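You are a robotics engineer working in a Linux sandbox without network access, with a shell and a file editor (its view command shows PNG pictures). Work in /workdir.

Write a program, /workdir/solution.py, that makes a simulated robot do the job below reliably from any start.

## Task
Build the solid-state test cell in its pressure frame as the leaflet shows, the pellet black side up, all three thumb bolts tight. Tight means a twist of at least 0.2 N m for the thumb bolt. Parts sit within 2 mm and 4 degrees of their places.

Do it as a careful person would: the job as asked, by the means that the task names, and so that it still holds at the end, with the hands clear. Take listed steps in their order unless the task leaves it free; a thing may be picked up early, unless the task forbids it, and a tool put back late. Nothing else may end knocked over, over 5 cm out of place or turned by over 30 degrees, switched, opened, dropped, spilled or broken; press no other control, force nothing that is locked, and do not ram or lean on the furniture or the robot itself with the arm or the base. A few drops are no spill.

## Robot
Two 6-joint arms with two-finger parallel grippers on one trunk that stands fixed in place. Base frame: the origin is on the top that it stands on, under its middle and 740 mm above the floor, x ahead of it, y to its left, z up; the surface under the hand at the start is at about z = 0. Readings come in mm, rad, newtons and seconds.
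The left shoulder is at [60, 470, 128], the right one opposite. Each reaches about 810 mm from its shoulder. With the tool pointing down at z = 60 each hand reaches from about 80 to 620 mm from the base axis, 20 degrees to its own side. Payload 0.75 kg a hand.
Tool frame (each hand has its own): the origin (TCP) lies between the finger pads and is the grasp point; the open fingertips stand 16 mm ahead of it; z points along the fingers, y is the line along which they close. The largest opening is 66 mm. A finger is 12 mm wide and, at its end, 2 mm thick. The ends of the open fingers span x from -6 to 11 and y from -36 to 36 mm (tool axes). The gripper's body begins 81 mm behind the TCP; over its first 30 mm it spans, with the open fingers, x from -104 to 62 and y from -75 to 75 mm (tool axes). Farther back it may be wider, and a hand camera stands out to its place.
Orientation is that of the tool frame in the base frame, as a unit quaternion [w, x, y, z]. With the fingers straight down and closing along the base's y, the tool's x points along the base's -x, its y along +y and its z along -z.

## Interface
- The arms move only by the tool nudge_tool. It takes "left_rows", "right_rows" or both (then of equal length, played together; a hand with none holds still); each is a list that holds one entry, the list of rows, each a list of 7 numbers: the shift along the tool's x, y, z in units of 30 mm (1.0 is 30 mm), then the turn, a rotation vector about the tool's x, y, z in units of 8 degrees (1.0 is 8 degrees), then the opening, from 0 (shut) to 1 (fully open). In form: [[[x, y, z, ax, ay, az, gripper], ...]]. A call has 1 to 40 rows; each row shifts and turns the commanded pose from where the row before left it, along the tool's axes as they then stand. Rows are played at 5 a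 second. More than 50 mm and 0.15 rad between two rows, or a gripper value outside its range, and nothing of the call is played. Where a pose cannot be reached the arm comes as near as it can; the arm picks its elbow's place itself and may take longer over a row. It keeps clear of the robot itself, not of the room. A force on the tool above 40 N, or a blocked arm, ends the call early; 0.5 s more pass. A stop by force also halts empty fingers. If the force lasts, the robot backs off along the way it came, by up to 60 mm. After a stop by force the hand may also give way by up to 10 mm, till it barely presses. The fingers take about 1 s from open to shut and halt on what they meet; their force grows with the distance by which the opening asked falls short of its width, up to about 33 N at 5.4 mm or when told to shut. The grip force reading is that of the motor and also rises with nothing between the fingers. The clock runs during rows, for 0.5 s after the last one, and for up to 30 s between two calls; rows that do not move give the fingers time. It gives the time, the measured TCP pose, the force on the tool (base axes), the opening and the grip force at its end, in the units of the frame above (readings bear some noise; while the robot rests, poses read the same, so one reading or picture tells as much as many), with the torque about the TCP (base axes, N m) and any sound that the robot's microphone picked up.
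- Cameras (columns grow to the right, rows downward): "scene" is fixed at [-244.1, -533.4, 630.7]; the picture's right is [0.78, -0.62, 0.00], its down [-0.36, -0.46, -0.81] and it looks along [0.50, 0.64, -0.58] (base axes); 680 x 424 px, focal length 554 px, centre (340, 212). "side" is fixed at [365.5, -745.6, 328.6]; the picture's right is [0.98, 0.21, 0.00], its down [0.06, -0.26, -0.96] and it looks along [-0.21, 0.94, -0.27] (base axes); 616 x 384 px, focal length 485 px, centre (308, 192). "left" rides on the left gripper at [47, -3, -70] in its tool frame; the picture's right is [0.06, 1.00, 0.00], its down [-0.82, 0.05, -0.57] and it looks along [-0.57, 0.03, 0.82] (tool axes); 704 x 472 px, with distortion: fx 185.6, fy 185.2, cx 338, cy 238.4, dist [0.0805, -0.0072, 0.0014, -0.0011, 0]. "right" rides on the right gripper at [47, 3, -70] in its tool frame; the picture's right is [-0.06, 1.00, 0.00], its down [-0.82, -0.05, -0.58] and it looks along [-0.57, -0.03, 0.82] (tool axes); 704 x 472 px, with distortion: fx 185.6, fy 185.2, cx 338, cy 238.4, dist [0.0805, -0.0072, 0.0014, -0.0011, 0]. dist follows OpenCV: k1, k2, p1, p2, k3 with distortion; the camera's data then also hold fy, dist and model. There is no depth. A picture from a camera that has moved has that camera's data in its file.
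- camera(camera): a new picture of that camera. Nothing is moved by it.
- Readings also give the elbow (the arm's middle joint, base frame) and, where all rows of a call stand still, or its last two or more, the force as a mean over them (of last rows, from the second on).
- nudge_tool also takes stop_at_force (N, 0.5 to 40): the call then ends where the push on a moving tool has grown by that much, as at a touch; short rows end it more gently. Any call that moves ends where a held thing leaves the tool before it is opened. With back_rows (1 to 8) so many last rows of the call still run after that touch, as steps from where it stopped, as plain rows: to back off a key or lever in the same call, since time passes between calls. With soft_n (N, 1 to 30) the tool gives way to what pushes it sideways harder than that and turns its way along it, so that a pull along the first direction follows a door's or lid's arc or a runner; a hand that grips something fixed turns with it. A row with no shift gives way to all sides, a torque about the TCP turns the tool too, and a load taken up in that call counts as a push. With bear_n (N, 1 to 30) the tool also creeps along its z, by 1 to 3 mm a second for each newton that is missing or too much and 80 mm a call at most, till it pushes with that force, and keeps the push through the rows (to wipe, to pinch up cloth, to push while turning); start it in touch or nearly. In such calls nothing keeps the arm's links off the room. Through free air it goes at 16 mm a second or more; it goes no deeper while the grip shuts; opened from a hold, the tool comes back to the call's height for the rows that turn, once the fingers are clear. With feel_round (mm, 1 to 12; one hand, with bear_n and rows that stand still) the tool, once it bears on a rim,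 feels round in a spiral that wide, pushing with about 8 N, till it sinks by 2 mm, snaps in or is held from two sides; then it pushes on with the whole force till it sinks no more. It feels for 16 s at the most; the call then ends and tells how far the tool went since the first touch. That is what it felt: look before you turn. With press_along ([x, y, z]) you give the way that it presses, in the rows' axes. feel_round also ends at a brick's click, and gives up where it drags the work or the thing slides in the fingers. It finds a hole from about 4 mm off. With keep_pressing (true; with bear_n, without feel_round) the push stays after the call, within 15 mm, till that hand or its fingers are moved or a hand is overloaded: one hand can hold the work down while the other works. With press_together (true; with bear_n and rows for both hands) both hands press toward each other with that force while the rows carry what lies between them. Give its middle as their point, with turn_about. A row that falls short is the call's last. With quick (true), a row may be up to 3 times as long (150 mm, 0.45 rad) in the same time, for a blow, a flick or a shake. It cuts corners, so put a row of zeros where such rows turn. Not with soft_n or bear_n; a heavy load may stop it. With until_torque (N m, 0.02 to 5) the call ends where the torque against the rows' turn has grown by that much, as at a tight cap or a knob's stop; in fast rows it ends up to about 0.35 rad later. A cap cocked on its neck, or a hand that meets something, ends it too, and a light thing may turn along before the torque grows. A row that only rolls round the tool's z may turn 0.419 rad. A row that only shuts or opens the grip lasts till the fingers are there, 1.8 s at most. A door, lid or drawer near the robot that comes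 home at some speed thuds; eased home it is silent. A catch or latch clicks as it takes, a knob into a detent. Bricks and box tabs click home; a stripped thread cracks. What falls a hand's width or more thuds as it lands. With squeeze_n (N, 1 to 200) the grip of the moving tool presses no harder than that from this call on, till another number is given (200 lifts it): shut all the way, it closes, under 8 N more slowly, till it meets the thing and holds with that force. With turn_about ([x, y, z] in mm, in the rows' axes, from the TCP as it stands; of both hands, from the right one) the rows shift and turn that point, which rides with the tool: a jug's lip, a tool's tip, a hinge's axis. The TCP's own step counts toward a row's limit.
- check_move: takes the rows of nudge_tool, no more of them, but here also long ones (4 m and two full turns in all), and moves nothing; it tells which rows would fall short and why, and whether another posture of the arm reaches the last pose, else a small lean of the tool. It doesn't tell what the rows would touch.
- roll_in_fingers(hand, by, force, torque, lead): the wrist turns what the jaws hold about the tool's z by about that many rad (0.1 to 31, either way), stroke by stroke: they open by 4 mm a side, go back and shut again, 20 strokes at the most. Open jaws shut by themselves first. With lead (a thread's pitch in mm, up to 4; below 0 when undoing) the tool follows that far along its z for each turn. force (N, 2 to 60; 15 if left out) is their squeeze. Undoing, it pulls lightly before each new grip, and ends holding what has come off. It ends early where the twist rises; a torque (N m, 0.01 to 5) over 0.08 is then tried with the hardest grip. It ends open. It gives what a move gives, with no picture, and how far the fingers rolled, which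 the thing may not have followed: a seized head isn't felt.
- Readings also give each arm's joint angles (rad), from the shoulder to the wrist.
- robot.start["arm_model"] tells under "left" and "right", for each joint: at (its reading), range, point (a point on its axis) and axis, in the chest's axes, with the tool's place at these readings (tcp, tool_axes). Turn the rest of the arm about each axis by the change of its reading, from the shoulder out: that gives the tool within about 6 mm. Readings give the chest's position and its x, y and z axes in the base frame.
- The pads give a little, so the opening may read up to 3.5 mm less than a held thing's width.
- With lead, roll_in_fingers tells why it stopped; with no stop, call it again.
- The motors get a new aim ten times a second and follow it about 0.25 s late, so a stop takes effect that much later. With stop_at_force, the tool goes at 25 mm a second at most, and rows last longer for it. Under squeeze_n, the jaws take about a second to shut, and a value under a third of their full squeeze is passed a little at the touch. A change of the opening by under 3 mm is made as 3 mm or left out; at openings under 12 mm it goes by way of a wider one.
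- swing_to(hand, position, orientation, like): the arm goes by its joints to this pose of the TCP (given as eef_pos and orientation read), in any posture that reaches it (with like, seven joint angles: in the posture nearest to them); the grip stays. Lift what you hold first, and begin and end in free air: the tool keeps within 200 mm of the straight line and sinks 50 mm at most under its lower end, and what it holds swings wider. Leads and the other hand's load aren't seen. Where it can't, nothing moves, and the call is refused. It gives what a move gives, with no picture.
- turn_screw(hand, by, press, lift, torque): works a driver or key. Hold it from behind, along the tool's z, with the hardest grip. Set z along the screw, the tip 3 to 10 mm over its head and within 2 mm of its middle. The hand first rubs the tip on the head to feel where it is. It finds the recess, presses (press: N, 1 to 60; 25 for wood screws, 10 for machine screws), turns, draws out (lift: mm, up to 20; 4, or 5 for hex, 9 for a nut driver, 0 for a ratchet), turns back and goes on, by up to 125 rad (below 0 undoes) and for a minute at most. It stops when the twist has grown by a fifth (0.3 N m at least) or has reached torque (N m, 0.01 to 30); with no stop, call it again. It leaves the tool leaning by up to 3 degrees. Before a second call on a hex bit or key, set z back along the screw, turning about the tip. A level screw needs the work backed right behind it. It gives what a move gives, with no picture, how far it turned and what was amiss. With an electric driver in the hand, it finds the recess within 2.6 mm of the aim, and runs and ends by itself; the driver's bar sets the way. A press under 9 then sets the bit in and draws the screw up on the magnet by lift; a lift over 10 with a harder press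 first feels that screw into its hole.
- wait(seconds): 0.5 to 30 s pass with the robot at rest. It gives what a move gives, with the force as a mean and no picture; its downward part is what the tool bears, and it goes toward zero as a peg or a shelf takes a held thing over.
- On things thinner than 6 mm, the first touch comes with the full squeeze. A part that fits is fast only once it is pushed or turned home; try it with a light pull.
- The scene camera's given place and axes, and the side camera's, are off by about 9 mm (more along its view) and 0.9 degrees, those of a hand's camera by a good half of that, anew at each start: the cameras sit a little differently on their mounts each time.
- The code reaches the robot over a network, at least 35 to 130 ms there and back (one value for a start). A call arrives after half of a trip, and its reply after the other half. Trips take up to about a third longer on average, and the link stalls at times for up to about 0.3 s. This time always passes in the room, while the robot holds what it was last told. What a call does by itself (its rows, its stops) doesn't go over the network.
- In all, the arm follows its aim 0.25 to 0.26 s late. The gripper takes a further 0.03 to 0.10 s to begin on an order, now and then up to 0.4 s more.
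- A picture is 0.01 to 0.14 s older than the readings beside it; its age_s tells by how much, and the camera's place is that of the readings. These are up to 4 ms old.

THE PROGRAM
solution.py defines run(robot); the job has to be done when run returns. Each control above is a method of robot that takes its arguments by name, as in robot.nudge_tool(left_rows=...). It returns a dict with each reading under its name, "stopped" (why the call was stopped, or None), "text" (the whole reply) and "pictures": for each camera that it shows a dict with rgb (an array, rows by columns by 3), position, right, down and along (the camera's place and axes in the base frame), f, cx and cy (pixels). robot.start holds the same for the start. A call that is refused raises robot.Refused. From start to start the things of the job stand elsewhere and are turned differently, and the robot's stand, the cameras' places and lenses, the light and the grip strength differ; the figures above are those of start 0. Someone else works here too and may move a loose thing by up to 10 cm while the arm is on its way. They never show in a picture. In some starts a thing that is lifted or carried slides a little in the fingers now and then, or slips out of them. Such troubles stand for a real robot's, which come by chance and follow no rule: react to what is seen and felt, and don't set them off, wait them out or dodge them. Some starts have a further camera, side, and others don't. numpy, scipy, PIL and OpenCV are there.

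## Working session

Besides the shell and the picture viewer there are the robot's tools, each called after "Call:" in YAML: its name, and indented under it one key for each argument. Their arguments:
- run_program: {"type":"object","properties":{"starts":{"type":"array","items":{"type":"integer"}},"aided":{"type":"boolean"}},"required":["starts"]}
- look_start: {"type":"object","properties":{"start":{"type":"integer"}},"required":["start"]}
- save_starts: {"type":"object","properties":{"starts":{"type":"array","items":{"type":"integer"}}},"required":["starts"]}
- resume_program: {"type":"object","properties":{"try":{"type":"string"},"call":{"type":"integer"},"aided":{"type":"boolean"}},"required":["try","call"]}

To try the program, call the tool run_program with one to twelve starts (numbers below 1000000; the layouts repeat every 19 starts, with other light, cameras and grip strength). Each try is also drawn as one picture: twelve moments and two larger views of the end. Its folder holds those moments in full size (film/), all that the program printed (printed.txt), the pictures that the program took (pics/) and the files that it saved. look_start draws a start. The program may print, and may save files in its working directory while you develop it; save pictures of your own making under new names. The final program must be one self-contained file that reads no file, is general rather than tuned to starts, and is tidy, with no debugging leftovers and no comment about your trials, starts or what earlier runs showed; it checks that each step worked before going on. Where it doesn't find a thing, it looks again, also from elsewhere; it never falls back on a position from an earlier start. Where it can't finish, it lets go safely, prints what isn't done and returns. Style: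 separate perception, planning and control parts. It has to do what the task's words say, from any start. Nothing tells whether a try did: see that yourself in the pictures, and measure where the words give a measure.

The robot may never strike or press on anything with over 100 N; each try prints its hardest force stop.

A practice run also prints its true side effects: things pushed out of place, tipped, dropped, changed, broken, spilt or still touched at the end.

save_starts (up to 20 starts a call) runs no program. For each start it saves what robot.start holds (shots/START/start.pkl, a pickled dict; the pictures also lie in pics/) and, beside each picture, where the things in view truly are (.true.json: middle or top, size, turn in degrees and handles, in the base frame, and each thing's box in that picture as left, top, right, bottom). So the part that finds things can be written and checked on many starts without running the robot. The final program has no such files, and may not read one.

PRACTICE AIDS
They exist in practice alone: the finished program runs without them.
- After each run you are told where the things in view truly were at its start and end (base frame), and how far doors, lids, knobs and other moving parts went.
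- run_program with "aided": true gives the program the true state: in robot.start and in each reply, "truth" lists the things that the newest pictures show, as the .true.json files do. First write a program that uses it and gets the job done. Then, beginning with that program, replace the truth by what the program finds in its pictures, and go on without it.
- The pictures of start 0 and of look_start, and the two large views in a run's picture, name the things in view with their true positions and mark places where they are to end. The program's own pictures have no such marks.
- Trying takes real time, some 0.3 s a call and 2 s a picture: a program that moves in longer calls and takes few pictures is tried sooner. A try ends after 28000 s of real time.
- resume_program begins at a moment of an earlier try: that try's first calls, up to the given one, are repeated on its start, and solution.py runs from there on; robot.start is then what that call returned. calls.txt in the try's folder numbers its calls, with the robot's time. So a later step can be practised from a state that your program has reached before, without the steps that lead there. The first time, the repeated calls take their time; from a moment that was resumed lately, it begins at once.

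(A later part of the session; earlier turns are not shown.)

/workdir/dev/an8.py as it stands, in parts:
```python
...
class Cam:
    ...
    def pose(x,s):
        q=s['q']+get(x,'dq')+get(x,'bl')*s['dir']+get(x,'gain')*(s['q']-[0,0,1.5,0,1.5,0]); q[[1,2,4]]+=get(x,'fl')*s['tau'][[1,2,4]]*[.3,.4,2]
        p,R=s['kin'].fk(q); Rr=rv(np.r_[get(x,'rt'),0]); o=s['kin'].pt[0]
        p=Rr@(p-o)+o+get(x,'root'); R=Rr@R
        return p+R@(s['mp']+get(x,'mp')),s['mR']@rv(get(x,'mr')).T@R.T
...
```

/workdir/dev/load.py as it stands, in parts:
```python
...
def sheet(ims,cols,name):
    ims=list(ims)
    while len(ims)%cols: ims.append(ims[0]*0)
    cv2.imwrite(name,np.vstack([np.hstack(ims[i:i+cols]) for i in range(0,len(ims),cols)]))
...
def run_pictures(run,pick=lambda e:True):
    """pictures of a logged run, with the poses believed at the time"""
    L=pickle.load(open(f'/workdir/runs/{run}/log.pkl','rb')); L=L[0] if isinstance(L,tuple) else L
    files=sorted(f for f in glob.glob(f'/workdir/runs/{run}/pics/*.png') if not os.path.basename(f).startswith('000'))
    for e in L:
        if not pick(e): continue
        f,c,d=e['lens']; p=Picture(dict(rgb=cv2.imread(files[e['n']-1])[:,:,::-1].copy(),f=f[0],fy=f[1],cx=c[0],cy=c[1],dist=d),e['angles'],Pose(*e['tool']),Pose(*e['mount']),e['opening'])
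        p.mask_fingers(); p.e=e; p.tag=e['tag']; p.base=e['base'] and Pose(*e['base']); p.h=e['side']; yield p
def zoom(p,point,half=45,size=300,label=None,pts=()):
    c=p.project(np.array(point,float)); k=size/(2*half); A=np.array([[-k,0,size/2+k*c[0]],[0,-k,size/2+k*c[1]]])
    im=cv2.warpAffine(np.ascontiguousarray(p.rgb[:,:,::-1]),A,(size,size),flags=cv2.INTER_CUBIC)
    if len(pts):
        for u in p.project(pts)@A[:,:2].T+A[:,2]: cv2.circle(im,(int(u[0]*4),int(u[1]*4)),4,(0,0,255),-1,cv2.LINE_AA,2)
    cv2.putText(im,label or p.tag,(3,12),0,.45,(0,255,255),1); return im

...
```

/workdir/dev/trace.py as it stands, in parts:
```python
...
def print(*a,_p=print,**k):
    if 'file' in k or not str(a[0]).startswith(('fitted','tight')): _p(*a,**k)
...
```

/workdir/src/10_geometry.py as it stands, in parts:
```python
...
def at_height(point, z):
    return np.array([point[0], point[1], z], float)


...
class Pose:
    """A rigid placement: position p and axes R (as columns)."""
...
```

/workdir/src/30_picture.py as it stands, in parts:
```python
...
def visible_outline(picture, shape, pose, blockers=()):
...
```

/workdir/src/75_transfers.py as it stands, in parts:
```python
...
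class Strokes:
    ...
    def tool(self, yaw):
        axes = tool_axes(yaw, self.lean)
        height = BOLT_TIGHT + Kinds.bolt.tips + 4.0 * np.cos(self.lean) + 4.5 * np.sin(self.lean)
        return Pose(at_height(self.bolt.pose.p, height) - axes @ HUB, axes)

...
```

View /workdir/runs/022_start19/film.png

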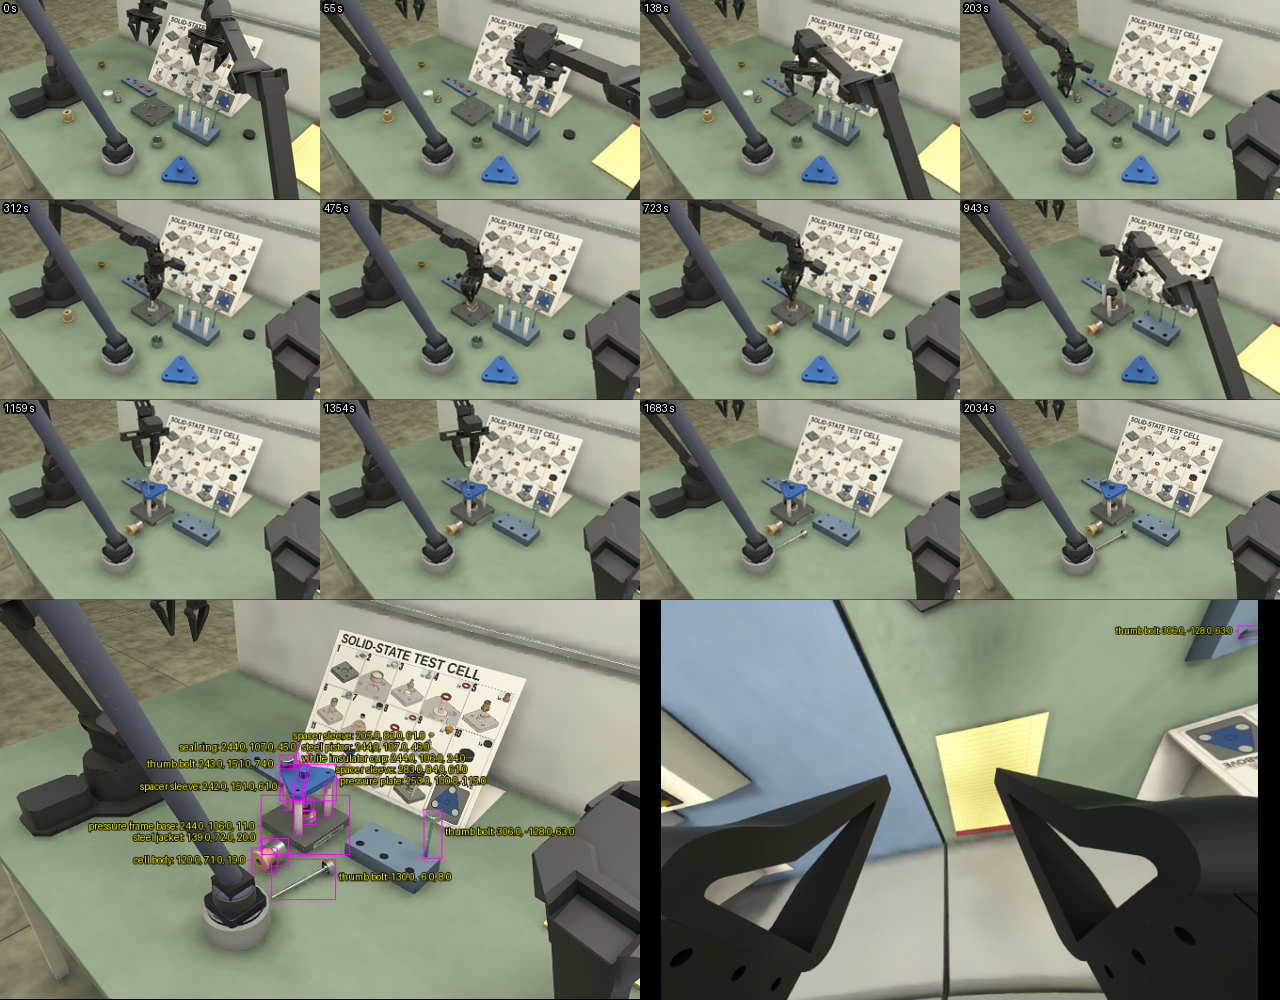

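```bash
cd /workdir; sed -n '150,260p' runs/022_start19/notes.txt | cut -c1-250; ls runs/022_start19/ runs/022_start19/film; cat > dev/z.py <<'EOF'
exec(open('/workdir/dev/load.py').read())
# usage: z.py run half height n1 n2 ...  (zoom on the base's middle at that height)
run,half,h=sys.argv[1],float(sys.argv[2]),float(sys.argv[3]); ns=[int(a) for a in sys.argv[4:]]
P=list(run_pictures(run,lambda e:e['n'] in ns))
sheet([zoom(p,at_height(p.base.p,h),half,400,'#%d %s'%(p.e['n'],p.tag)) for p in P],min(4,len(P)),'/workdir/tmp/z.png')
EOF
python3 dev/z.py 022_start19 90 80 79 80 81 85
```

```text
 807   loose #102 [0.09, 0.06, 0.09] 0.99 120 [0.51, 0.1, -0.08]
 812   loose #103 [0.27, -0.05, 0.18] 0.88 120 
 818   loose #104 [0.16, -0.63, 0.29] 0.94 80 
 821   hold [2.65, 0.5, 87.09] 13.0 19.4
 829   held #105 [-0.17, -0.23, -0.11] [0.18, -0.15, 0.0] 0.81 112 z 40.09
 829   base #105 [-0.5, 0.76, 0.17, 0.01]
 842   feed 5.5 2.9(-0.2,-1.0) 2.2(-0.7,-0.4) 2.2(-0.7,-0.3) 2.6(-0.8,-0.1) 0.1(-0.7,-0.2) 1.1(-0.2,0.7) 1.3(-0.1,0.5) 1.3(-0.5,-0.4) 1.7(0.7,-0.5) 1.5(0.5,0.1) 1.2(0.5,0.0) -0.1(0.2,0.4) -0.5(0.5,-0.2) -0.7(0.5,-0.1)
 842   held #106 [-0.34, -0.01, 0.0] [0.01, -0.22, 0.0] 0.81 95 z 20.51
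 842   base #106 [-0.15, -0.29, 0.2, 0.01]
 857   feed 5.5 3.3(0.8,-0.2) 3.3(0.3,-1.7) 3.2(0.7,-1.4) 1.9(0.1,-0.2) 1.1(-0.1,0.1) 1.1(-0.1,0.1) 1.1(0.0,0.2) 0.6(-0.1,0.2) 0.3(-0.0,0.2) -1.5(0.2,0.5) -1.7(0.3,0.2) -2.0(0.2,0.5) -3.7(0.2,0.6) -4.0(0.2,0.6) -4.7(-0.1,0.6) -4.9(0.1,0.3) -5.1(0.2,0
 857   held #107 [-0.42, -0.14, -0.01] [0.1, -0.3, 0.0] 0.77 89 z 16.11
 863   base #108 [-0.22, 0.35, 0.04, -0.05]
 863   fitted spacer sleeve [-0.1, 45.27, 15.27] 0.24 0.74 130
 863 TAKE spacer sleeve left 8 [256.82, -77.49, 8.0] to [205.28, 81.54, 15.5]
 869   loose #109 [-0.02, -0.08, 0.08] 0.89 120 [0.35, 0.11, -0.06]
 875   loose #110 [-0.15, 0.25, 0.19] 0.9 120 
 880   loose #111 [0.16, 0.28, 0.04] 0.96 85 
 882   hold [13.82, 0.12, 88.18] 13.0 19.1
 889   held #112 [-0.76, -0.32, 0.43] [0.25, -0.43, -0.03] 0.84 110 z 37.49
 889   base #112 [0.62, 0.05, 0.21, -0.03]
 901   feed 5.5 2.7(-0.7,0.3) 1.5(-0.6,0.3) 1.5(-0.1,0.4) 1.5(-0.1,0.4) -0.6(0.1,0.4) -0.6(0.9,-1.3) -2.6(-0.2,0.4) -4.2(0.2,-0.0) -5.4(0.0,0.6) -5.8(-0.1,0.2) -5.8(-0.1,0.3) -5.8(0.2,0.4) -5.8(0.2,0.4)
 901   held #113 [-0.44, -0.08, 0.23] [0.07, -0.15, -0.01] 0.9 74 z 15.2
 908   base #114 [-0.26, -0.09, -0.15, 0.07]
 908   fitted spacer sleeve [-39.1, -22.78, 14.79] 0.28 0.79 125
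 908 TAKE spacer sleeve right 12 [259.25, -129.73, 8.0] to [283.59, 82.47, 15.5]
 919   loose #115 [0.28, 0.67, 0.82] 0.9 120 [0.32, 0.11, -0.06]
 927   loose #116 [-0.02, 0.59, 0.49] 0.89 120 
 929   loose #117 [-0.35, -0.47, 0.12] 0.72 85 
 932   hold [18.84, 0.26, 87.25] 13.0 18.6
 940   held #118 [-0.48, 0.1, 0.77] [-0.13, -0.06, 0.03] 0.74 118 z 39.08
 940   base #118 [0.07, -0.43, -0.05, 0.09]
 952   feed 5.5 2.5(-0.5,0.7) 1.7(-0.3,-1.2) 2.3(-0.0,0.7) 1.6(0.1,0.3) 0.5(0.4,0.6) 0.5(0.3,0.6) -4.5(0.0,-2.4) -5.4(0.1,-1.2) -5.4(0.2,-1.2) -5.4(0.3,0.1) -5.7(0.1,0.9) -6.0(0.3,1.3)
 952   held #119 [0.62, 0.75, -0.37] [-0.54, 0.41, 0.11] 0.76 95 z 15.22
 959   base #120 [0.1, -0.17, -0.06, -0.07]
 959   fitted spacer sleeve [39.24, -22.43, 15.39] 0.37 0.71 130
 959 TAKE pressure plate right 16 [103.05, -159.96, 0.0] to [244.51, 103.87, 101.0]
 965   loose #121 [-0.82, 2.27, 0.83] 0.69 193 [-0.18, -0.21, -0.65]
 970   loose #122 [0.08, 0.2, 0.07] 0.7 165 
 974   loose #123 [0.06, 0.08, -0.18] 0.76 124 
 976   hold [9.12, 0.11, 33.74] 17.3 32.9
 986   held #124 [0.19, 0.01, 0.02] [-0.17, 0.09, -0.01] 0.74 123 z 125.15
 986   base #124 [0.33, -0.39, 0.56, -0.14]
1002   feed 5.5 -3.2(-1.0,0.1) -3.2(-0.2,-0.8) -0.6(0.2,-0.2) 1.9(0.2,-0.3) 1.0(-0.2,1.1) 3.3(-0.4,-0.6) 2.7(-0.3,-0.1) 2.3(-0.7,-2.0) -2.5(-0.0,-0.0) -3.4(-0.0,0.3) -4.6(0.0,-0.0) -4.9(-0.2,0.4) -6.0(0.0,1.1) -6.1(-0.2,0.9) -5.9(-0.3,-0.8) -5.9(-0.2
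1002   held #125 [0.49, 0.09, -0.21] [-0.03, 1.04, -0.25] 0.72 124 z 100.97
1008   base #126 [0.22, -0.11, 0.15, 0.04]
1008   fitted pressure plate [0.12, 0.46, 100.41] 0.65 0.67 193
1008 TAKE thumb bolt left 4 [300.46, -24.96, 3.5] to [244.55, 148.37, 14.3]
1022   loose #127 [0.05, 2.06, 0.26] 0.6 96 [0.29, 0.08, -0.11]
1028   loose #128 [-0.22, -0.09, -0.39] 0.6 109 
1031   loose #129 [1.1, -0.29, -0.6] 0.76 89 
1034   hold [10.61, 1.37, 127.56] 24.8 19.1
1042   held #130 [-0.83, 0.84, 0.45] [-0.66, -0.26, 0.05] 0.92 128 z 133.74
1042   base #130 [-0.94, 1.61, 0.04, 0.06]
1042   fitted pressure plate [-0.94, 0.84, 101.04] 0.04 0.62 149
1083   feed 100.7 4.7(-0.7,0.2) 2.1(-0.2,0.4) 0.8(-1.5,0.7) 1.0(-1.0,-0.1) 2.1(0.3,-1.5) 2.2(1.5,-0.4) 2.0(0.1,0.3) 0.6(-0.1,-0.6) 0.5(0.1,-1.0) -0.8(0.1,0.4) -1.2(-0.1,-0.5) -2.1(-0.3,-0.2) -2.2(-0.3,-0.1) -3.3(0.6,-0.2) -4.4(0.3,-1.0) -5.9(0.3,0.0)
1083   held #131 [-0.3, -0.04, 0.33] [0.05, 0.09, -0.0] 0.93 40 z 13.67
1090   base #132 [-0.14, 0.44, -0.03, 0.58]
1090   fitted thumb bolt [0.26, 45.09, 13.26] 0.41 0.82 61
1090 TAKE thumb bolt left 16 [307.14, -77.93, 3.5] to [205.52, 82.06, 14.3]
1094   loose #133 [-0.59, 0.61, -1.4] 0.83 109 [0.11, 0.07, -0.08]
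1100   loose #134 [0.05, -1.05, 0.19] 0.83 118 
1106   loose #135 [0.82, -1.72, -0.07] 0.87 98 
1108   hold [34.51, 0.51, 123.67] 24.8 19.5
1117   held #136 [0.72, -0.24, -0.07] [0.15, 0.32, -0.04] 0.85 138 z 132.64
1117   base #136 None
1117   fitted pressure plate [0.56, 0.06, 100.97] 0.06 0.8 136
1131   feed 100.7 1.6(0.4,0.5) 1.7(-0.3,0.8) 2.1(-0.5,1.2) 2.3(-0.0,-0.3) 2.2(0.2,-0.7) 1.2(1.1,0.6) 1.1(0.9,1.1) 0.6(0.4,0.7) 0.4(0.3,0.8) -0.5(0.3,0.9) -1.1(0.3,0.8) -1.2(0.3,0.9) -1.6(0.8,0.0) -1.7(0.7,0.0) -1.6(0.4,-0.2)
1131   held #137 [0.79, 0.02, -0.34] [-0.01, 0.38, 0.0] 0.92 116 z 113.45
1131   base #137 None
1131   fitted pressure plate [0.2, -0.28, 100.92] 0.09 0.88 134
1145   feed 100.7 1.4(-0.6,-0.0) 1.5(-0.7,0.3) 1.6(-0.7,0.2) 1.6(-0.7,0.2) 1.7(-0.3,0.4) 1.7(-0.3,0.4) 2.0(-0.1,0.1) 0.6(0.4,-1.1) 0.1(0.2,-0.6) 0.1(0.4,-1.0) -0.8(1.2,0.1) -1.5(1.0,0.3) -1.3(0.2,-1.2) -1.6(-0.0,-0.8) -1.6(-0.0,-0.9) -1.6(-0.0,-0.8)
1145   held #138 [0.43, 0.05, -0.19] [-0.04, 0.2, 0.01] 0.94 116 z 113.44
1145   base #138 None
1145   fitted pressure plate [0.56, 0.37, 100.94] 0.06 0.85 134
1160   feed 100.7 2.1(0.6,0.5) 2.4(-0.4,-0.9) 2.5(-0.4,-0.9) 2.5(-0.4,-0.9) 2.6(-0.4,-0.9) 2.6(-0.4,-0.9) 2.6(-0.4,-0.9) 2.6(-0.3,-0.9) 2.0(0.7,0.8) 1.9(0.9,0.5) -0.1(0.4,0.5) -0.5(0.6,0.1) -1.6(0.1,0.2) -1.5(0.2,0.2) -1.5(0.3,0.2) -1.5(0.3,0.2) -1.5
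1160   held #139 [0.29, -0.09, -0.13] [0.04, 0.14, -0.01] 0.92 116 z 113.49
1160   base #139 None
1160   fitted pressure plate [0.36, 0.1, 100.9] 0.09 0.87 132
1174   feed 100.7 1.5(2.2,2.1) 2.9(2.2,0.6) 1.3(1.5,0.7) 1.5(-1.2,1.0) 1.6(-1.3,1.0) 1.7(-1.2,0.9) 1.8(1.1,-1.0) 1.8(1.2,-1.1) 1.3(0.9,-0.6) 0.2(0.9,-0.4) -0.4(0.7,0.1) -1.6(0.4,0.3) -1.5(1.0,-1.0) -1.6(0.5,-0.9) -1.6(0.4,-0.9) -1.5(0.4,-0.9)
1174   held #140 [0.34, -0.03, -0.09] [0.01, 0.18, -0.0] 0.93 116 z 113.44
1174   base #140 None
1174   fitted pressure plate [0.37, -0.18, 100.94] 0.08 0.86 135
1189   feed 100.7 1.2(0.4,-0.4) 1.9(0.2,-0.5) 2.1(0.4,-1.0) 2.1(0.4,-1.0) 2.1(0.4,-1.0) 1.8(-0.8,1.5) 1.8(-0.8,1.6) 1.9(-0.8,1.5) 1.0(0.2,-0.4) 0.8(0.2,-0.3) 0.3(1.1,0.2) 0.1(1.0,0.3) -1.6(0.9,0.6) -1.6(0.8,0.4) -1.3(0.5,-0.3) -1.5(0.3,-0.2) -1.5(0.5
1189   held #141 [0.76, -0.09, -0.16] [0.04, 0.43, -0.01] 0.93 116 z 113.44
1189   base #141 None
1189   fitted pressure plate [0.79, 0.03, 101.0] 0.06 0.86 135
1203   feed 100.7 4.1(-0.2,0.1) 1.7(0.6,-1.4) 1.6(-0.3,0.6) 1.6(-0.2,0.6) 1.7(-0.4,0.9) 1.8(-0.4,0.9) 1.8(-0.4,0.9) 1.9(-0.3,0.8) 2.0(0.7,-1.3) 0.9(1.6,-0.5) 0.9(1.8,-0.8) -1.7(0.2,0.1) -1.7(0.9,-1.3) -1.6(0.1,-2.4) -1.6(-0.1,-2.1) -1.6(-0.1,-2.1)
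1203   held #142 [0.98, -0.28, -0.27] [0.16, 0.57, -0.05] 0.96 116 z 113.31
1203   base #142 None
1203   fitted pressure plate [0.59, -0.17, 100.94] 0.09 0.87 133
1218   feed 100.7 2.7(1.6,0.3) 1.7(2.0,-1.0) 1.4(0.3,2.0) 1.7(1.1,-0.7) 1.8(1.1,-0.8) 1.8(1.1,-0.8) 1.8(1.1,-0.8) 1.8(1.1,-0.8) 1.1(0.8,-0.2) 0.2(1.0,-0.2) -0.4(1.0,-0.3) -1.2(1.0,-0.5) -1.7(0.9,-0.4) -1.7(1.1,-0.8) -1.8(0.4,-0.5) -1.8(0.5,-0.5) -1.7
1218   held #143 [0.62, -0.0, -0.33] [0.0, 0.28, 0.0] 0.94 116 z 113.37
1218 RECOVER the thumb bolt won't go in
1227   held #144 [-0.02, 0.23, 0.12] [-0.16, -0.02, 0.05] 0.83 138 z 45.28
1250   feed 24.8 2.8(2.0,0.6) 1.5(1.0,0.9) 1.8(0.8,0.6) 1.8(-1.0,0.5) 0.2(-0.3,0.8) 3.1(-0.1,0.3) -0.3(-0.3,0.3) 2.3(0.3,-0.2) 0.9(0.2,-0.2) -1.0(-0.3,0.4) -5.1(-0.5,-0.1) -6.3(-0.3,-0.2) -7.5(-0.4,0.1) -10.8(-0.4,-0.1) -15.4(-0.3,-0.1) -19.7(-0.4,0.
1261 TAKE thumb bolt left 16 [306.9, -79.77, 2.22] to [205.52, 82.06, 14.3]
1264   loose #145 [-0.32, 0.35, -0.89] 0.83 108 [0.07, 0.07, -0.08]
1269   loose #146 [0.16, 0.02, 0.46] 0.83 116 
1272   loose #147 [0.48, -0.76, -0.05] 0.87 94 
1275   hold [34.57, -0.34, 123.92] 24.8 18.7
1283   held #148 [0.26, -0.27, -0.04] [0.23, 0.07, -0.07] 0.84 137 z 132.71
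1283   base #148 None
1283   fitted pressure plate [0.65, 0.26, 100.93] 0.08 0.8 137
1297   feed 100.7 1.5(-0.8,-0.4) 2.5(-0.3,-0.5) 0.7(-1.2,0.2) 1.1(-0.8,0.8) 1.5(0.3,-0.9) 1.5(0.7,-0.6) 1.5(0.7,-0.6) 1.4(0.7,-0.6) 1.2(0.5,-0.3) -1.3(-0.3,0.7) -1.8(-0.0,0.5) -1.9(0.4,-0.4) -1.9(0.0,-0.7) -1.9(-0.2,-0.2) -1.9(0.0,-0.7)
1297   held #149 [1.12, 0.1, -0.28] [-0.06, 0.59, 0.02] 0.91 115 z 113.08
1297   base #149 None
1297   fitted pressure plate [0.67, 0.06, 100.9] 0.08 0.86 136
1311   feed 100.7 3.3(1.2,-0.1) 3.0(0.3,-0.6) 1.2(-0.1,0.4) 1.0(-0.7,1.4) 1.3(-0.7,0.2) 1.6(-0.6,-0.1) 1.7(-0.8,0.7) 1.7(-0.8,0.6) 0.5(0.6,-1.1) -0.3(0.6,-1.0) -1.2(0.3,-0.6) -1.4(0.4,-1.0) -1.7(0.6,-1.2) -1.7(0.5,-1.2) -1.7(0.6,-1.2)
1311   held #150 [0.68, 0.01, -0.38] [-0.0, 0.31, 0.0] 0.92 115 z 113.48
1311   base #150 None
1311   fitted pressure plate [0.79, -0.04, 100.97] 0.05 0.85 135
runs/022_start19/:
calls.txt
film
film.png
log.pkl
notes.txt
pics
printed.txt
solution.py

runs/022_start19/film:
00_0s.png
01_55s.png
02_138s.png
03_203s.png
04_312s.png
05_475s.png
06_723s.png
07_943s.png
08_1159s.png
09_1354s.png
10_1683s.png
11_2034s.png
```

View /workdir/tmp/z.png

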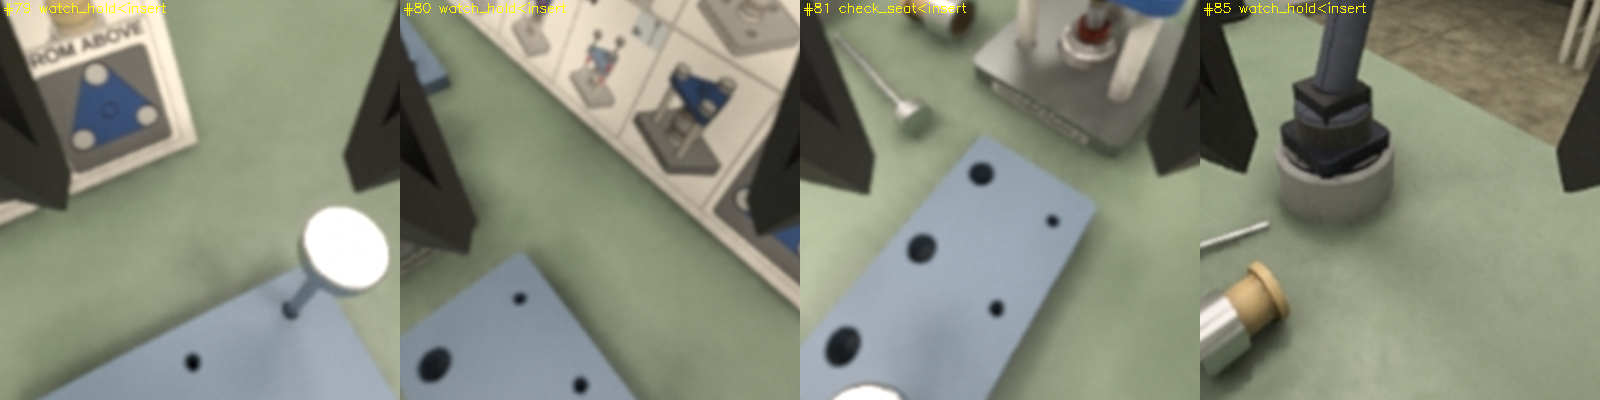

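```bash
cd /workdir; ls runs/022_start19/pics | grep png | wc -l; ls runs/022_start19/pics | grep png | tr '\n' ' ' | cut -c1-1500; echo; ls runs/022_start22/pics | grep png | wc -l; ls runs/022_start22/pics | grep png | tr '\n' ' ' | cut -c1-400; python3 -c "
import pickle;print(len(pickle.load(open('runs/022_start19/log.pkl','rb'))[0]),len(pickle.load(open('runs/022_start22/log.pkl','rb'))[0]))"; ls -la runs/022_start19 runs/022_start22; df -h /workdir | tail -1
```

```text
244
000_left.png 000_right.png 000_scene.png 000_side.png 002_left.png 004_left.png 006_right.png 009_right.png 015_left.png 019_left.png 022_left.png 026_left.png 029_left.png 033_left.png 037_left.png 040_left.png 044_left.png 050_right.png 053_right.png 057_right.png 061_right.png 064_right.png 068_right.png 072_right.png 075_right.png 079_right.png 083_right.png 086_right.png 090_right.png 093_right.png 097_right.png 100_right.png 1013_left.png 1019_left.png 1022_left.png 1027_left.png 1034_left.png 1042_left.png 104_right.png 1059_left.png 1077_left.png 1097_left.png 110_left.png 1115_left.png 1134_left.png 113_left.png 1152_left.png 1171_left.png 1178_left.png 117_left.png 120_left.png 1216_left.png 1221_left.png 1224_left.png 1231_left.png 1249_left.png 124_left.png 1266_left.png 127_left.png 1283_left.png 1295_left.png 1308_left.png 130_left.png 1328_left.png 1344_left.png 134_left.png 1350_left.png 1395_left.png 139_left.png 1401_left.png 1403_left.png 1410_left.png 1422_left.png 1441_left.png 1452_left.png 1466_left.png 1478_left.png 1489_left.png 149_left.png 1509_left.png 1515_left.png 1537_left.png 1547_right.png 1550_right.png 1553_right.png 1559_left.png 1562_left.png 1565_left.png 1568_left.png 1571_left.png 1574_left.png 1577_left.png 157_left.png 1580_left.png 1583_left.png 1588_right.png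 1591_right.png 1594_right.png 1597_right.png 1600_right.png 1603_right.png 1606_right.png 1609_right.png 1612_right.png 1618_left.png 1621_left.png 1624_left.png 1627_left.png 

130
000_left.png 000_right.png 000_scene.png 000_side.png 002_left.png 004_left.png 006_right.png 009_right.png 015_left.png 018_left.png 022_left.png 026_left.png 029_left.png 033_left.png 037_left.png 040_left.png 044_left.png 050_right.png 053_right.png 057_right.png 061_right.png 064_right.png 068_right.png 072_right.png 075_right.png 079_right.png 083_right.png 086_right.png 090_right.png 093_rig
240 126
runs/022_start19:
total 2828
drwxr-xr-x  4 agent agent    4096 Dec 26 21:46 .
drwxr-xr-x 44 agent agent    4096 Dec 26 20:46 ..
-rw-r--r--  1 agent agent   37908 Jan  1  1970 calls.txt
drwxr-xr-x  2 agent agent    4096 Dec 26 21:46 film
-rw-r--r--  1 agent agent 1551344 Jan  1  1970 film.png
-rw-r--r--  1 agent agent 1119270 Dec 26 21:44 log.pkl
-rw-r--r--  1 agent agent   31093 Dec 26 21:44 notes.txt
drwxr-xr-x  2 agent agent   20480 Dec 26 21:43 pics
-rw-r--r--  1 agent agent     488 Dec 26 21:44 printed.txt
-rw-r--r--  1 agent agent  101755 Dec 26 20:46 solution.py

runs/022_start22:
total 2224
drwxr-xr-x  4 agent agent    4096 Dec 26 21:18 .
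drwxr-xr-x 44 agent agent    4096 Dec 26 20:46 ..
-rw-r--r--  1 agent agent   19818 Jan  1  1970 calls.txt
drwxr-xr-x  2 agent agent    4096 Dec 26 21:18 film
-rw-r--r--  1 agent agent 1499626 Jan  1  1970 film.png
-rw-r--r--  1 agent agent  603176 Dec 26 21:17 log.pkl
-rw-r--r--  1 agent agent   15118 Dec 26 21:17 notes.txt
drwxr-xr-x  2 agent agent   12288 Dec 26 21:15 pics
-rw-r--r--  1 agent agent     534 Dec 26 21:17 printed.txt
-rw-r--r--  1 agent agent  101755 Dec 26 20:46 solution.py
/dev/vda        252G  3.3G   78G   5% /
```

```bash
cd /workdir; python3 - <<'EOF'
s=open('dev/load.py').read()
s=s.replace("files=sorted(f for f in glob.glob(f'/workdir/runs/{run}/pics/*.png') if not os.path.basename(f).startswith('000'))","files=sorted((f for f in glob.glob(f'/workdir/runs/{run}/pics/*.png') if not os.path.basename(f).startswith('000')),key=lambda f:int(os.path.basename(f).split('_')[0]))")
open('dev/load.py','w').write(s)
EOF
python3 dev/z.py 022_start19 90 80 79 80 81 85; cp tmp/z.png tmp/z1.png; grep -n -A14 'TAKE pellet' runs/022_start22/notes.txt | cut -c1-300;  sed -n '/TAKE spacer/,$p' runs/022_start22/notes.txt | cut -c1-200 | head -50
```

```text
71: 426 TAKE pellet left 0 [370.89, 240.74, 22.0] to [227.45, 4.75, 65.0]
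72- 432   loose #67 [1.83, -0.38, 0.32] 0.87 52 [-0.75, 0.12, -0.11]
73- 437   loose #68 [0.32, -0.13, 0.7] 0.88 51 
74- 441   loose #69 [0.14, 0.71, 0.22] 1.0 21 
75- 443   hold [2.8, 0.08, 18.38] 11.6 10.0
76- 450   held #70 [0.1, -0.14, -0.16] [-0.0, -0.17, -0.0] 1.0 21 z 97.01
77- 450   base #70 [-0.16, 0.26, 0.2, -0.0]
78- 450   fitted cell body [-0.78, -0.2, 43.01] 0.08 0.86 80
79- 465   feed 3.4 2.9(-0.1,-1.0) 2.0(0.1,-0.4) 2.3(-0.3,-0.3) 1.0(0.1,-0.0) 1.1(-0.1,0.2) 1.2(0.3,-0.7) 1.6(-0.3,0.3) 1.7(0.0,-1.1) 0.6(0.0,0.3) 0.2(0.1,0.2) -0.9(0.1,1.2) -1.4(0.1,1.2) -1.7(0.0,0.8) -1.8(-0.1,0.4) -1.8(-0.1,0.3)
80- 465   held #71 [-0.09, 0.09, -0.01] [-0.04, -0.31, -0.0] 0.98 24 z 76.61
81- 471   base #72 [0.04, -0.44, -0.07, 0.02]
82- 471 TAKE upper seal ring left 0 [364.3, 196.69, 22.0] to [227.32, 4.57, 78.2]
83- 475   loose #73 [1.41, -0.17, 0.75] 0.98 65 [-0.36, 0.83, 0.49]
84- 481   loose #74 [-0.32, 0.25, 0.94] 0.94 65 
85- 485   loose #75 [-0.23, -0.49, 0.81] 0.92 52 
 629 TAKE spacer sleeve right 4 [253.97, -186.69, 8.0] to [194.28, 33.76, 15.5]
 634   loose #93 [-0.92, 0.77, -0.36] 0.93 120 [0.47, 0.11, -0.06]
 638   loose #94 [-0.72, 0.46, 0.03] 0.89 120 
 643   loose #95 [-0.17, 0.37, 0.14] 0.93 79 
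 645   hold [7.19, -0.33, 88.1] 12.8 20.2
 654   held #96 [0.22, 0.29, -0.56] [-0.2, -0.11, 0.01] 0.78 112 z 39.0
 654   base #96 [-0.3, 0.59, 0.62, -0.03]
 669   feed 5.5 3.3(-0.6,0.2) 1.1(-1.1,-1.1) 1.0(0.3,-0.4) 1.0(0.5,0.1) 1.0(0.8,0.1) 1.0(0.8,0.1) 1.0(0.8,0.1) 1.1(0.5,0.2) 0.7(-0.3,0.7) -2.1(-0.6,-0.2) -4.0(-0.8,-0.4) -4.5(-0.7,0.0) -4.7(-0.6,1.1) 
 669   held #97 [0.01, -0.51, -0.09] [0.35, -0.0, -0.02] 0.89 92 z 17.04
 676   base #98 [0.4, -0.18, 0.36, -0.1]
 676   fitted spacer sleeve [-0.31, 45.0, 15.45] 0.43 0.82 130
 676 TAKE spacer sleeve right 0 [231.54, -235.25, 8.0] to [270.99, 19.55, 15.5]
 682   loose #99 [0.35, 1.59, -0.35] 0.99 120 [0.54, 0.12, -0.07]
 688   loose #100 [-0.22, 0.37, -0.38] 0.87 120 
 691   loose #101 [-0.04, 0.21, 0.47] 0.93 79 
 694   hold [3.33, -0.62, 89.23] 12.8 19.4
 694 RECOVER no clear way for the right arm
 700   held #102 [-0.05, 0.05, -0.48] [-0.0, -0.25, -0.0] 0.95 111 z 44.06
 721   feed 19.3 2.6(-1.9,-0.3) 2.0(-0.9,-0.5) 1.8(-0.8,-0.3) 1.9(-0.8,-0.3) 1.8(-0.3,0.2) 0.9(0.2,-0.1) -0.3(-0.2,-0.5) -1.2(-0.4,-0.1) -2.1(-0.5,-0.4) -3.2(-0.6,-0.4) -5.0(0.2,-0.4) -7.0(-0.4,-0.1) 
 732 TAKE spacer sleeve right 0 [230.8, -232.39, 7.74] to [270.99, 19.55, 15.5]
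 734   loose #103 [1.12, 0.09, -0.02] 0.95 120 [0.55, 0.12, -0.07]
 739   loose #104 [-0.36, 0.23, -0.16] 0.89 120 
 747   loose #105 [-0.58, 0.22, 0.53] 0.84 78 
 750   hold [2.53, -0.44, 88.32] 12.8 17.8
 750 RECOVER no clear way for the right arm
 757   held #106 [-0.18, -0.25, -0.41] [0.29, -0.26, -0.0] 0.96 108 z 44.32
 776   feed 18.9 2.1(-0.5,-1.0) 2.0(-0.1,-0.7) 2.0(0.1,-0.3) 1.2(0.0,-0.5) -0.3(-0.4,-0.5) -1.6(-0.7,-0.8) -2.4(-0.6,-0.7) -3.8(-0.8,-0.7) -4.8(-0.8,-0.6) -6.5(-0.7,-0.5) -7.9(-0.8,-0.6) -9.6(-0.6,-0.
 786 TAKE spacer sleeve right 0 [230.6, -231.67, 8.09] to [270.99, 19.55, 15.5]
 788   loose #107 [0.14, -0.26, -0.32] 0.98 120 [0.54, 0.12, -0.07]
 793   loose #108 [-0.33, 0.24, -0.42] 0.86 120 
 798   loose #109 [-0.44, 0.02, 0.47] 0.91 77 
 801   hold [3.16, -0.09, 87.38] 12.8 18.0
 801 RECOVER no clear way for the right arm
 808   held #110 [-0.08, -0.04, -0.54] [0.05, -0.26, -0.0] 0.94 109 z 44.98
 831   feed 19.2 3.1(-0.4,0.1) 1.9(0.2,-0.7) 1.8(0.4,-0.5) 1.8(0.6,-0.2) 2.0(0.2,0.0) 0.7(0.2,0.0) -0.7(0.4,0.3) -2.0(0.1,-0.0) -2.5(0.1,-0.0) -3.5(-0.0,-0.3) -4.3(-0.1,-0.4) -4.6(-0.4,-0.2) -6.0(-0.4
 841 TAKE spacer sleeve right 0 [229.98, -231.51, 7.82] to [270.99, 19.55, 15.5]
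 843   loose #111 [0.53, -0.41, -0.09] 0.98 120 [0.55, 0.12, -0.07]
 847   loose #112 [-0.22, 0.24, -0.55] 0.87 118 
 851   loose #113 [-0.41, -0.57, 0.15] 0.87 76 
 854   hold [2.34, 0.17, 87.23] 12.8 18.8
 854 RECOVER no clear way for the right arm
 860   held #114 [-0.16, 0.28, -0.61] [-0.24, -0.39, -0.0] 0.95 109 z 45.55
 885   feed 19.7 2.9(-1.6,0.4) 3.0(-1.6,0.4) 2.9(-1.5,0.6) 2.9(-1.4,0.6) 2.6(0.3,1.5) 2.7(-0.4,0.5) 2.7(0.4,-0.0) 2.7(0.4,-0.1) 0.7(0.7,0.1) -0.1(0.3,0.4) -0.7(0.8,0.2) -0.8(0.7,0.1) -2.7(0.5,-0.1) -2
 895 TAKE spacer sleeve right 0 [230.69, -232.22, 7.32] to [270.99, 19.55, 15.5]
 897   loose #115 [0.35, -0.99, -0.08] 0.99 120 [0.56, 0.11, -0.07]
 901   loose #116 [0.2, 0.61, 0.02] 0.88 120 
 908   loose #117 [-1.29, 0.37, 0.5] 0.83 79 
 911   hold [3.97, -0.43, 87.51] 12.8 19.5
 911 RECOVER no clear way for the right arm
 917   held #118 [0.25, -0.1, -0.46] [0.15, -0.07, -0.0] 0.9 110 z 45.5
```

View /workdir/tmp/z.png

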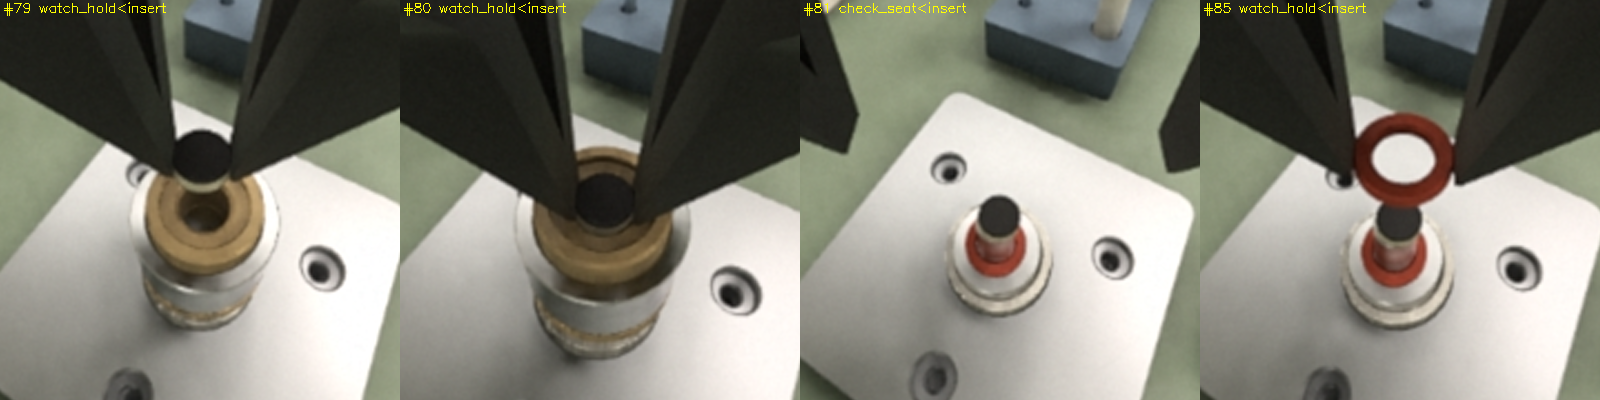

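```bash
cd /workdir; grep -n -i pellet dev/job1.py dev/job2.py | cut -c1-260; grep -n "def let_go\|def release\|set_fingers" dev/job1.py | cut -c1-220; sed -n '/^5[0-9][0-9] /p' runs/022_start19/calls.txt | head -0; python3 - <<'EOF'
exec(open('/workdir/dev/load.py').read())
for run,t0,t1 in(('022_start19',608,620),('022_start22',462,473)):
    L,M=pickle.load(open(f'runs/{run}/log.pkl','rb'))
    for m in M:
        if t0<=m[6]<=t1: print(m[0],m[6],m[7],m[10],m[9])
    print([ (e['n'],e['opening']) for e in L if t0<=e['t']<=t1])
EOF
head -c 600 runs/022_start19/calls.txt; grep -l -i "pellet" runs/0[12]*/printed.txt | head -30
```

```text
dev/job1.py:24:        for n,k in (('white insulator cup',Kinds.cup),('steel piston',Kinds.steel_piston),('cell body',Kinds.body),('steel jacket',Kinds.jacket),('cell pellet',Kinds.pellet),('brass piston',Kinds.brass_piston),('black insulator cap',Kinds.cap),(
dev/job1.py:31:        pe=[t.pose for t in w.things if t.kind is Kinds.pellet][0]; w.fixtures.append((TRAY,Pose(pe.p*[1,1,0],pe.R)))
dev/job1.py:136:        elif k is Kinds.pellet: z=self.lower(arm,tool,entry+2,76.6); z=seat
dev/job1.py:141:        arm.set_fingers(k.width+(4 if k is Kinds.pellet else 10)); arm.hold=None
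dev/job1.py:191:        for k in (Kinds.cup,Kinds.steel_piston,Kinds.lower_ring,Kinds.body,Kinds.jacket,Kinds.pellet,Kinds.upper_ring,Kinds.brass_piston,Kinds.cap):
dev/job2.py:25:        for n,k in (('white insulator cup',Kinds.cup),('steel piston',Kinds.steel_piston),('cell body',Kinds.body),('steel jacket',Kinds.jacket),('cell pellet',Kinds.pellet),('brass piston',Kinds.brass_piston),('black insulator cap',Kinds.cap),(
dev/job2.py:32:        pe=[t.pose for t in w.things if t.kind is Kinds.pellet][0]; w.fixtures.append((TRAY,Pose(pe.p*[1,1,0],pe.R)))
dev/job2.py:142:        elif k is Kinds.pellet: z=self.lower(arm,tool,entry+2,76.6); z=seat
dev/job2.py:147:        arm.set_fingers(k.width+(4 if k is Kinds.pellet else 10)); arm.hold=None
47:                arm.set_fingers(opening); p=self.look(arm,'fingers'); f=find_fingertips(p)
77:        if arm.grip<OPEN: arm.set_fingers(OPEN)
80:        arm.set_fingers(spread(k))
85:        arm.set_fingers(0,k.squeeze)
141:        arm.set_fingers(k.width+(4 if k is Kinds.pellet else 10)); arm.hold=None
143:        arm.glide(arm.tool.shifted(UP*lift_off(thing))); arm.set_fingers(OPEN)
171:        arm.set_fingers(40); arm.glide(G().shifted(UP*1.5)); arm.settle(G(),.5); self.look(arm,'at turn')
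178:        arm.grip=arm.opening; arm.swing(arm.aim(arm.angles,0.)); arm.set_fingers(44); arm.glide(arm.tool.shifted(UP*30)); self.look(arm,'after turn')
swing 608.4 pellet [-0.1, 0.5, 1.0] [0.02, 0.02, 0.04]
swing 609.1 pellet [0.6, -0.7, 0.9] [0.02, 0.03, 0.02]
swing 609.9 pellet [0.1, 0.0, 1.4] [0.03, 0.03, 0.01]
swing 610.7 pellet [0.4, 0.8, 0.9] [0.05, 0.01, 0.04]
swing 611.5 pellet [-0.3, 0.3, 5.7] [0.01, 0.06, 0.03]
swing 612.3 pellet [0.5, 0.2, 9.3] [0.11, 0.04, 0.07]
swing 613.2 pellet [-1.1, -0.9, 2.9] [0.03, 0.03, -0.01]
play 614.4 pellet [2.0, 0.1, 0.7] [0.02, 0.0, 0.0]
play 616.2 None [-0.1, 0.3, -3.1] [-0.05, -0.01, -0.01]
swing 617.0 None [0.8, -0.3, -2.3] [-0.08, -0.01, 0.0]
play 618.6 None [0.0, 0.3, -1.2] [-0.02, -0.03, -0.04]
[(80, 11.9), (81, 65.9)]
swing 462.2 pellet [0.7, 0.3, 1.5] [-0.02, 0.04, -0.01]
swing 463.0 pellet [0.2, 1.2, 1.2] [0.03, 0.01, 0.0]
swing 463.8 pellet [0.4, 1.6, 1.1] [0.02, 0.03, -0.02]
swing 464.6 pellet [-0.4, -0.4, 2.2] [0.0, -0.04, 0.01]
swing 465.4 pellet [0.8, -1.5, 5.8] [0.07, 0.02, 0.03]
swing 466.4 pellet [0.7, 0.3, 2.4] [-0.09, 0.03, 0.01]
play 467.4 pellet [0.7, -1.1, -1.3] [0.03, 0.03, 0.03]
play 469.3 None [-0.3, -0.1, -2.4] [-0.03, -0.02, 0.05]
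swing 470.1 None [0.0, 0.1, -2.7] [-0.01, -0.05, 0.01]
play 471.9 None [0.1, -2.3, -0.6] [0.06, 0.04, -0.04]
[(71, 12.0), (72, 65.6)]
1 1.2 s nudge_tool
2 1.3 s camera
3 2.9 s nudge_tool
4 2.9 s camera
5 4.5 s nudge_tool
6 4.6 s camera
7 6.2 s nudge_tool
8 6.3 s camera
9 11.3 s nudge_tool
10 12.2 s swing_to
11 14.4 s nudge_tool
12 15.2 s swing_to
13 15.3 s camera
14 17.6 s nudge_tool
15 18.4 s swing_to
16 18.4 s camera
17 20.3 s nudge_tool
18 21.1 s swing_to
19 21.1 s camera
20 26.0 s nudge_tool
21 26.8 s swing_to
22 26.9 s camera
23 29.1 s nudge_tool
24 29.9 s swing_to
25 30.0 s camera
26 32.2 s nudge_tool
27 33.0 s swing_to
28 33.1 s camera
29 40.0 s nudge_tool
30 40.8 s swing_to
31 40.8 s camera
32 42.9 s nudge_tool
33 43runs/020_start3/printed.txt
runs/020_start5/printed.txt
```

```bash
cd /workdir; cat > dev/zb.py <<'EOF'
exec(open('/workdir/dev/load.py').read())
# usage: zb.py run half n1 n2 ... (zoom on the held part's origin, with believed outlines)
run,half=sys.argv[1],float(sys.argv[2]); ns=[int(a) for a in sys.argv[3:]]
K={k.name:k for k in vars(Kinds).values() if isinstance(k,Kind)}
ims=[]
for p in run_pictures(run,lambda e:e['n'] in ns):
    h=p.e['hold']; pose=p.tool@Pose(h[1],h[2]); pts=[visible_outline(p,K[h[0]].shape,pose)[0]]
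    for n,a,R,f in p.e['things']:
        if f and K[n].shape is K[h[0]].mate: pts.append(visible_outline(p,K[n].shape,Pose(a,R))[0])
    ims+=[zoom(p,pose.p,half,400,'#%d'%p.e['n']),zoom(p,pose.p,half,400,'#%d'%p.e['n'],np.vstack(pts))]
sheet(ims,4,'/workdir/tmp/z.png')
EOF
python3 dev/zb.py 022_start19 45 130 136 137 143; sed -n 108,150p dev/job2.py | cut -c1-240
```

```text
        turn=turn@rotation(np.cross(part.R[:,2],UP))
        Rt=turn@arm.tool.R
        return Pose(place.p-Rt@arm.hold.pose.p,Rt)

    def lower(self, arm, tool, start, end, press=5.):
        n=len(MOVES); left=arm.lower(tool.shifted(UP*end),arm.hold.pose.p,press); tr=[]
        for m in MOVES[n:]:
            d=arm.calibration.tool(m[5]).apply(arm.hold.pose.p)-tool.apply(arm.hold.pose.p); tr.append('%.1f(%.1f,%.1f)'%(d[2],d[0],d[1]))
        note('  lower',' '.join(tr)); return end+left

    def survey(self):
        for arm in self.arms:
            self.use(arm); m=np.sign(arm.kinematics.shoulder[1])
            for i,(x,y,z,yaw,lean) in enumerate([(280,130,235,-10,35),(300,170,220,0,0),(190,160,220,-10,0),(110,190,220,-135,20),(140,270,220,-170,0),(110,330,220,-185,28),(210,420,220,10,0),(340,420,220,0,12),(340,290,240,0,30)]):
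                tool=Pose([x,m*y,z],tool_axes(m*yaw*DEG,lean*DEG))
                if arm.planner.reaches(tool,.03): arm.travel(tool); self.look(arm,'survey')
                else: note('unreachable',i)

    def put(self, arm, thing, local, yaw, lean, entry, seat):
        k=thing.kind; w=self.world; cell=local is not None and seat>1
        place=w.base@local if cell else local
        arm.travel(gripping(k,at_height(place.p,entry+18),yaw,lean))
        arm.settle(self.tool_for(arm,Pose(at_height(place.p,entry+18),place.R)),1.2,arm.hold.pose.p,3)
        p=self.look(arm,'hover '+k.name); self.see_hold(arm,p)
        dz=0
        if cell:
            base=self.see_base(arm,p); place=base@Pose(at_height(local.p,entry),local.R); dz=place.p[2]-entry
        tool=self.tool_for(arm,Pose(at_height(place.p,dz),place.R) if not(k is Kinds.plate and cell) else Pose(at_height(place.p,2),place.R))
        if k is Kinds.plate and cell: tool=tool.shifted(UP*(dz-2))
        arm.glide(tool.shifted(UP*(entry+3.5)),30.); arm.settle(tool.shifted(UP*(entry+2)),.4,arm.hold.pose.p)
        note('  miss',arm.tool.apply(arm.hold.pose.p)-tool.apply(arm.hold.pose.p)-UP*(entry+2))
        self.look(arm,'entry '+k.name)
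        if k is Kinds.bolt and cell:
            self.lower(arm,tool,entry+2,entry-16); self.look(arm,'deep '+k.name); arm.glide(tool.shifted(UP*(seat+8)),30.); z=self.lower(arm,tool,seat+8,seat-8)
        elif k is Kinds.pellet: z=self.lower(arm,tool,entry+2,76.6); z=seat
        else: z=self.lower(arm,tool,entry+2,seat-(8 if cell else 3))
        p=self.look(arm,'down '+k.name); self.see_hold(arm,p)
        arm.swing(arm.aim(arm.angles,0.0))
        thing.pose=arm.tool@arm.hold.pose; note('  released at',thing.pose.p-UP*dz)
        arm.set_fingers(k.width+(4 if k is Kinds.pellet else 10)); arm.hold=None
        self.look(arm,'open '+k.name)
        arm.glide(arm.tool.shifted(UP*lift_off(thing))); arm.set_fingers(OPEN)
        p=self.look(arm,'after '+k.name)
```

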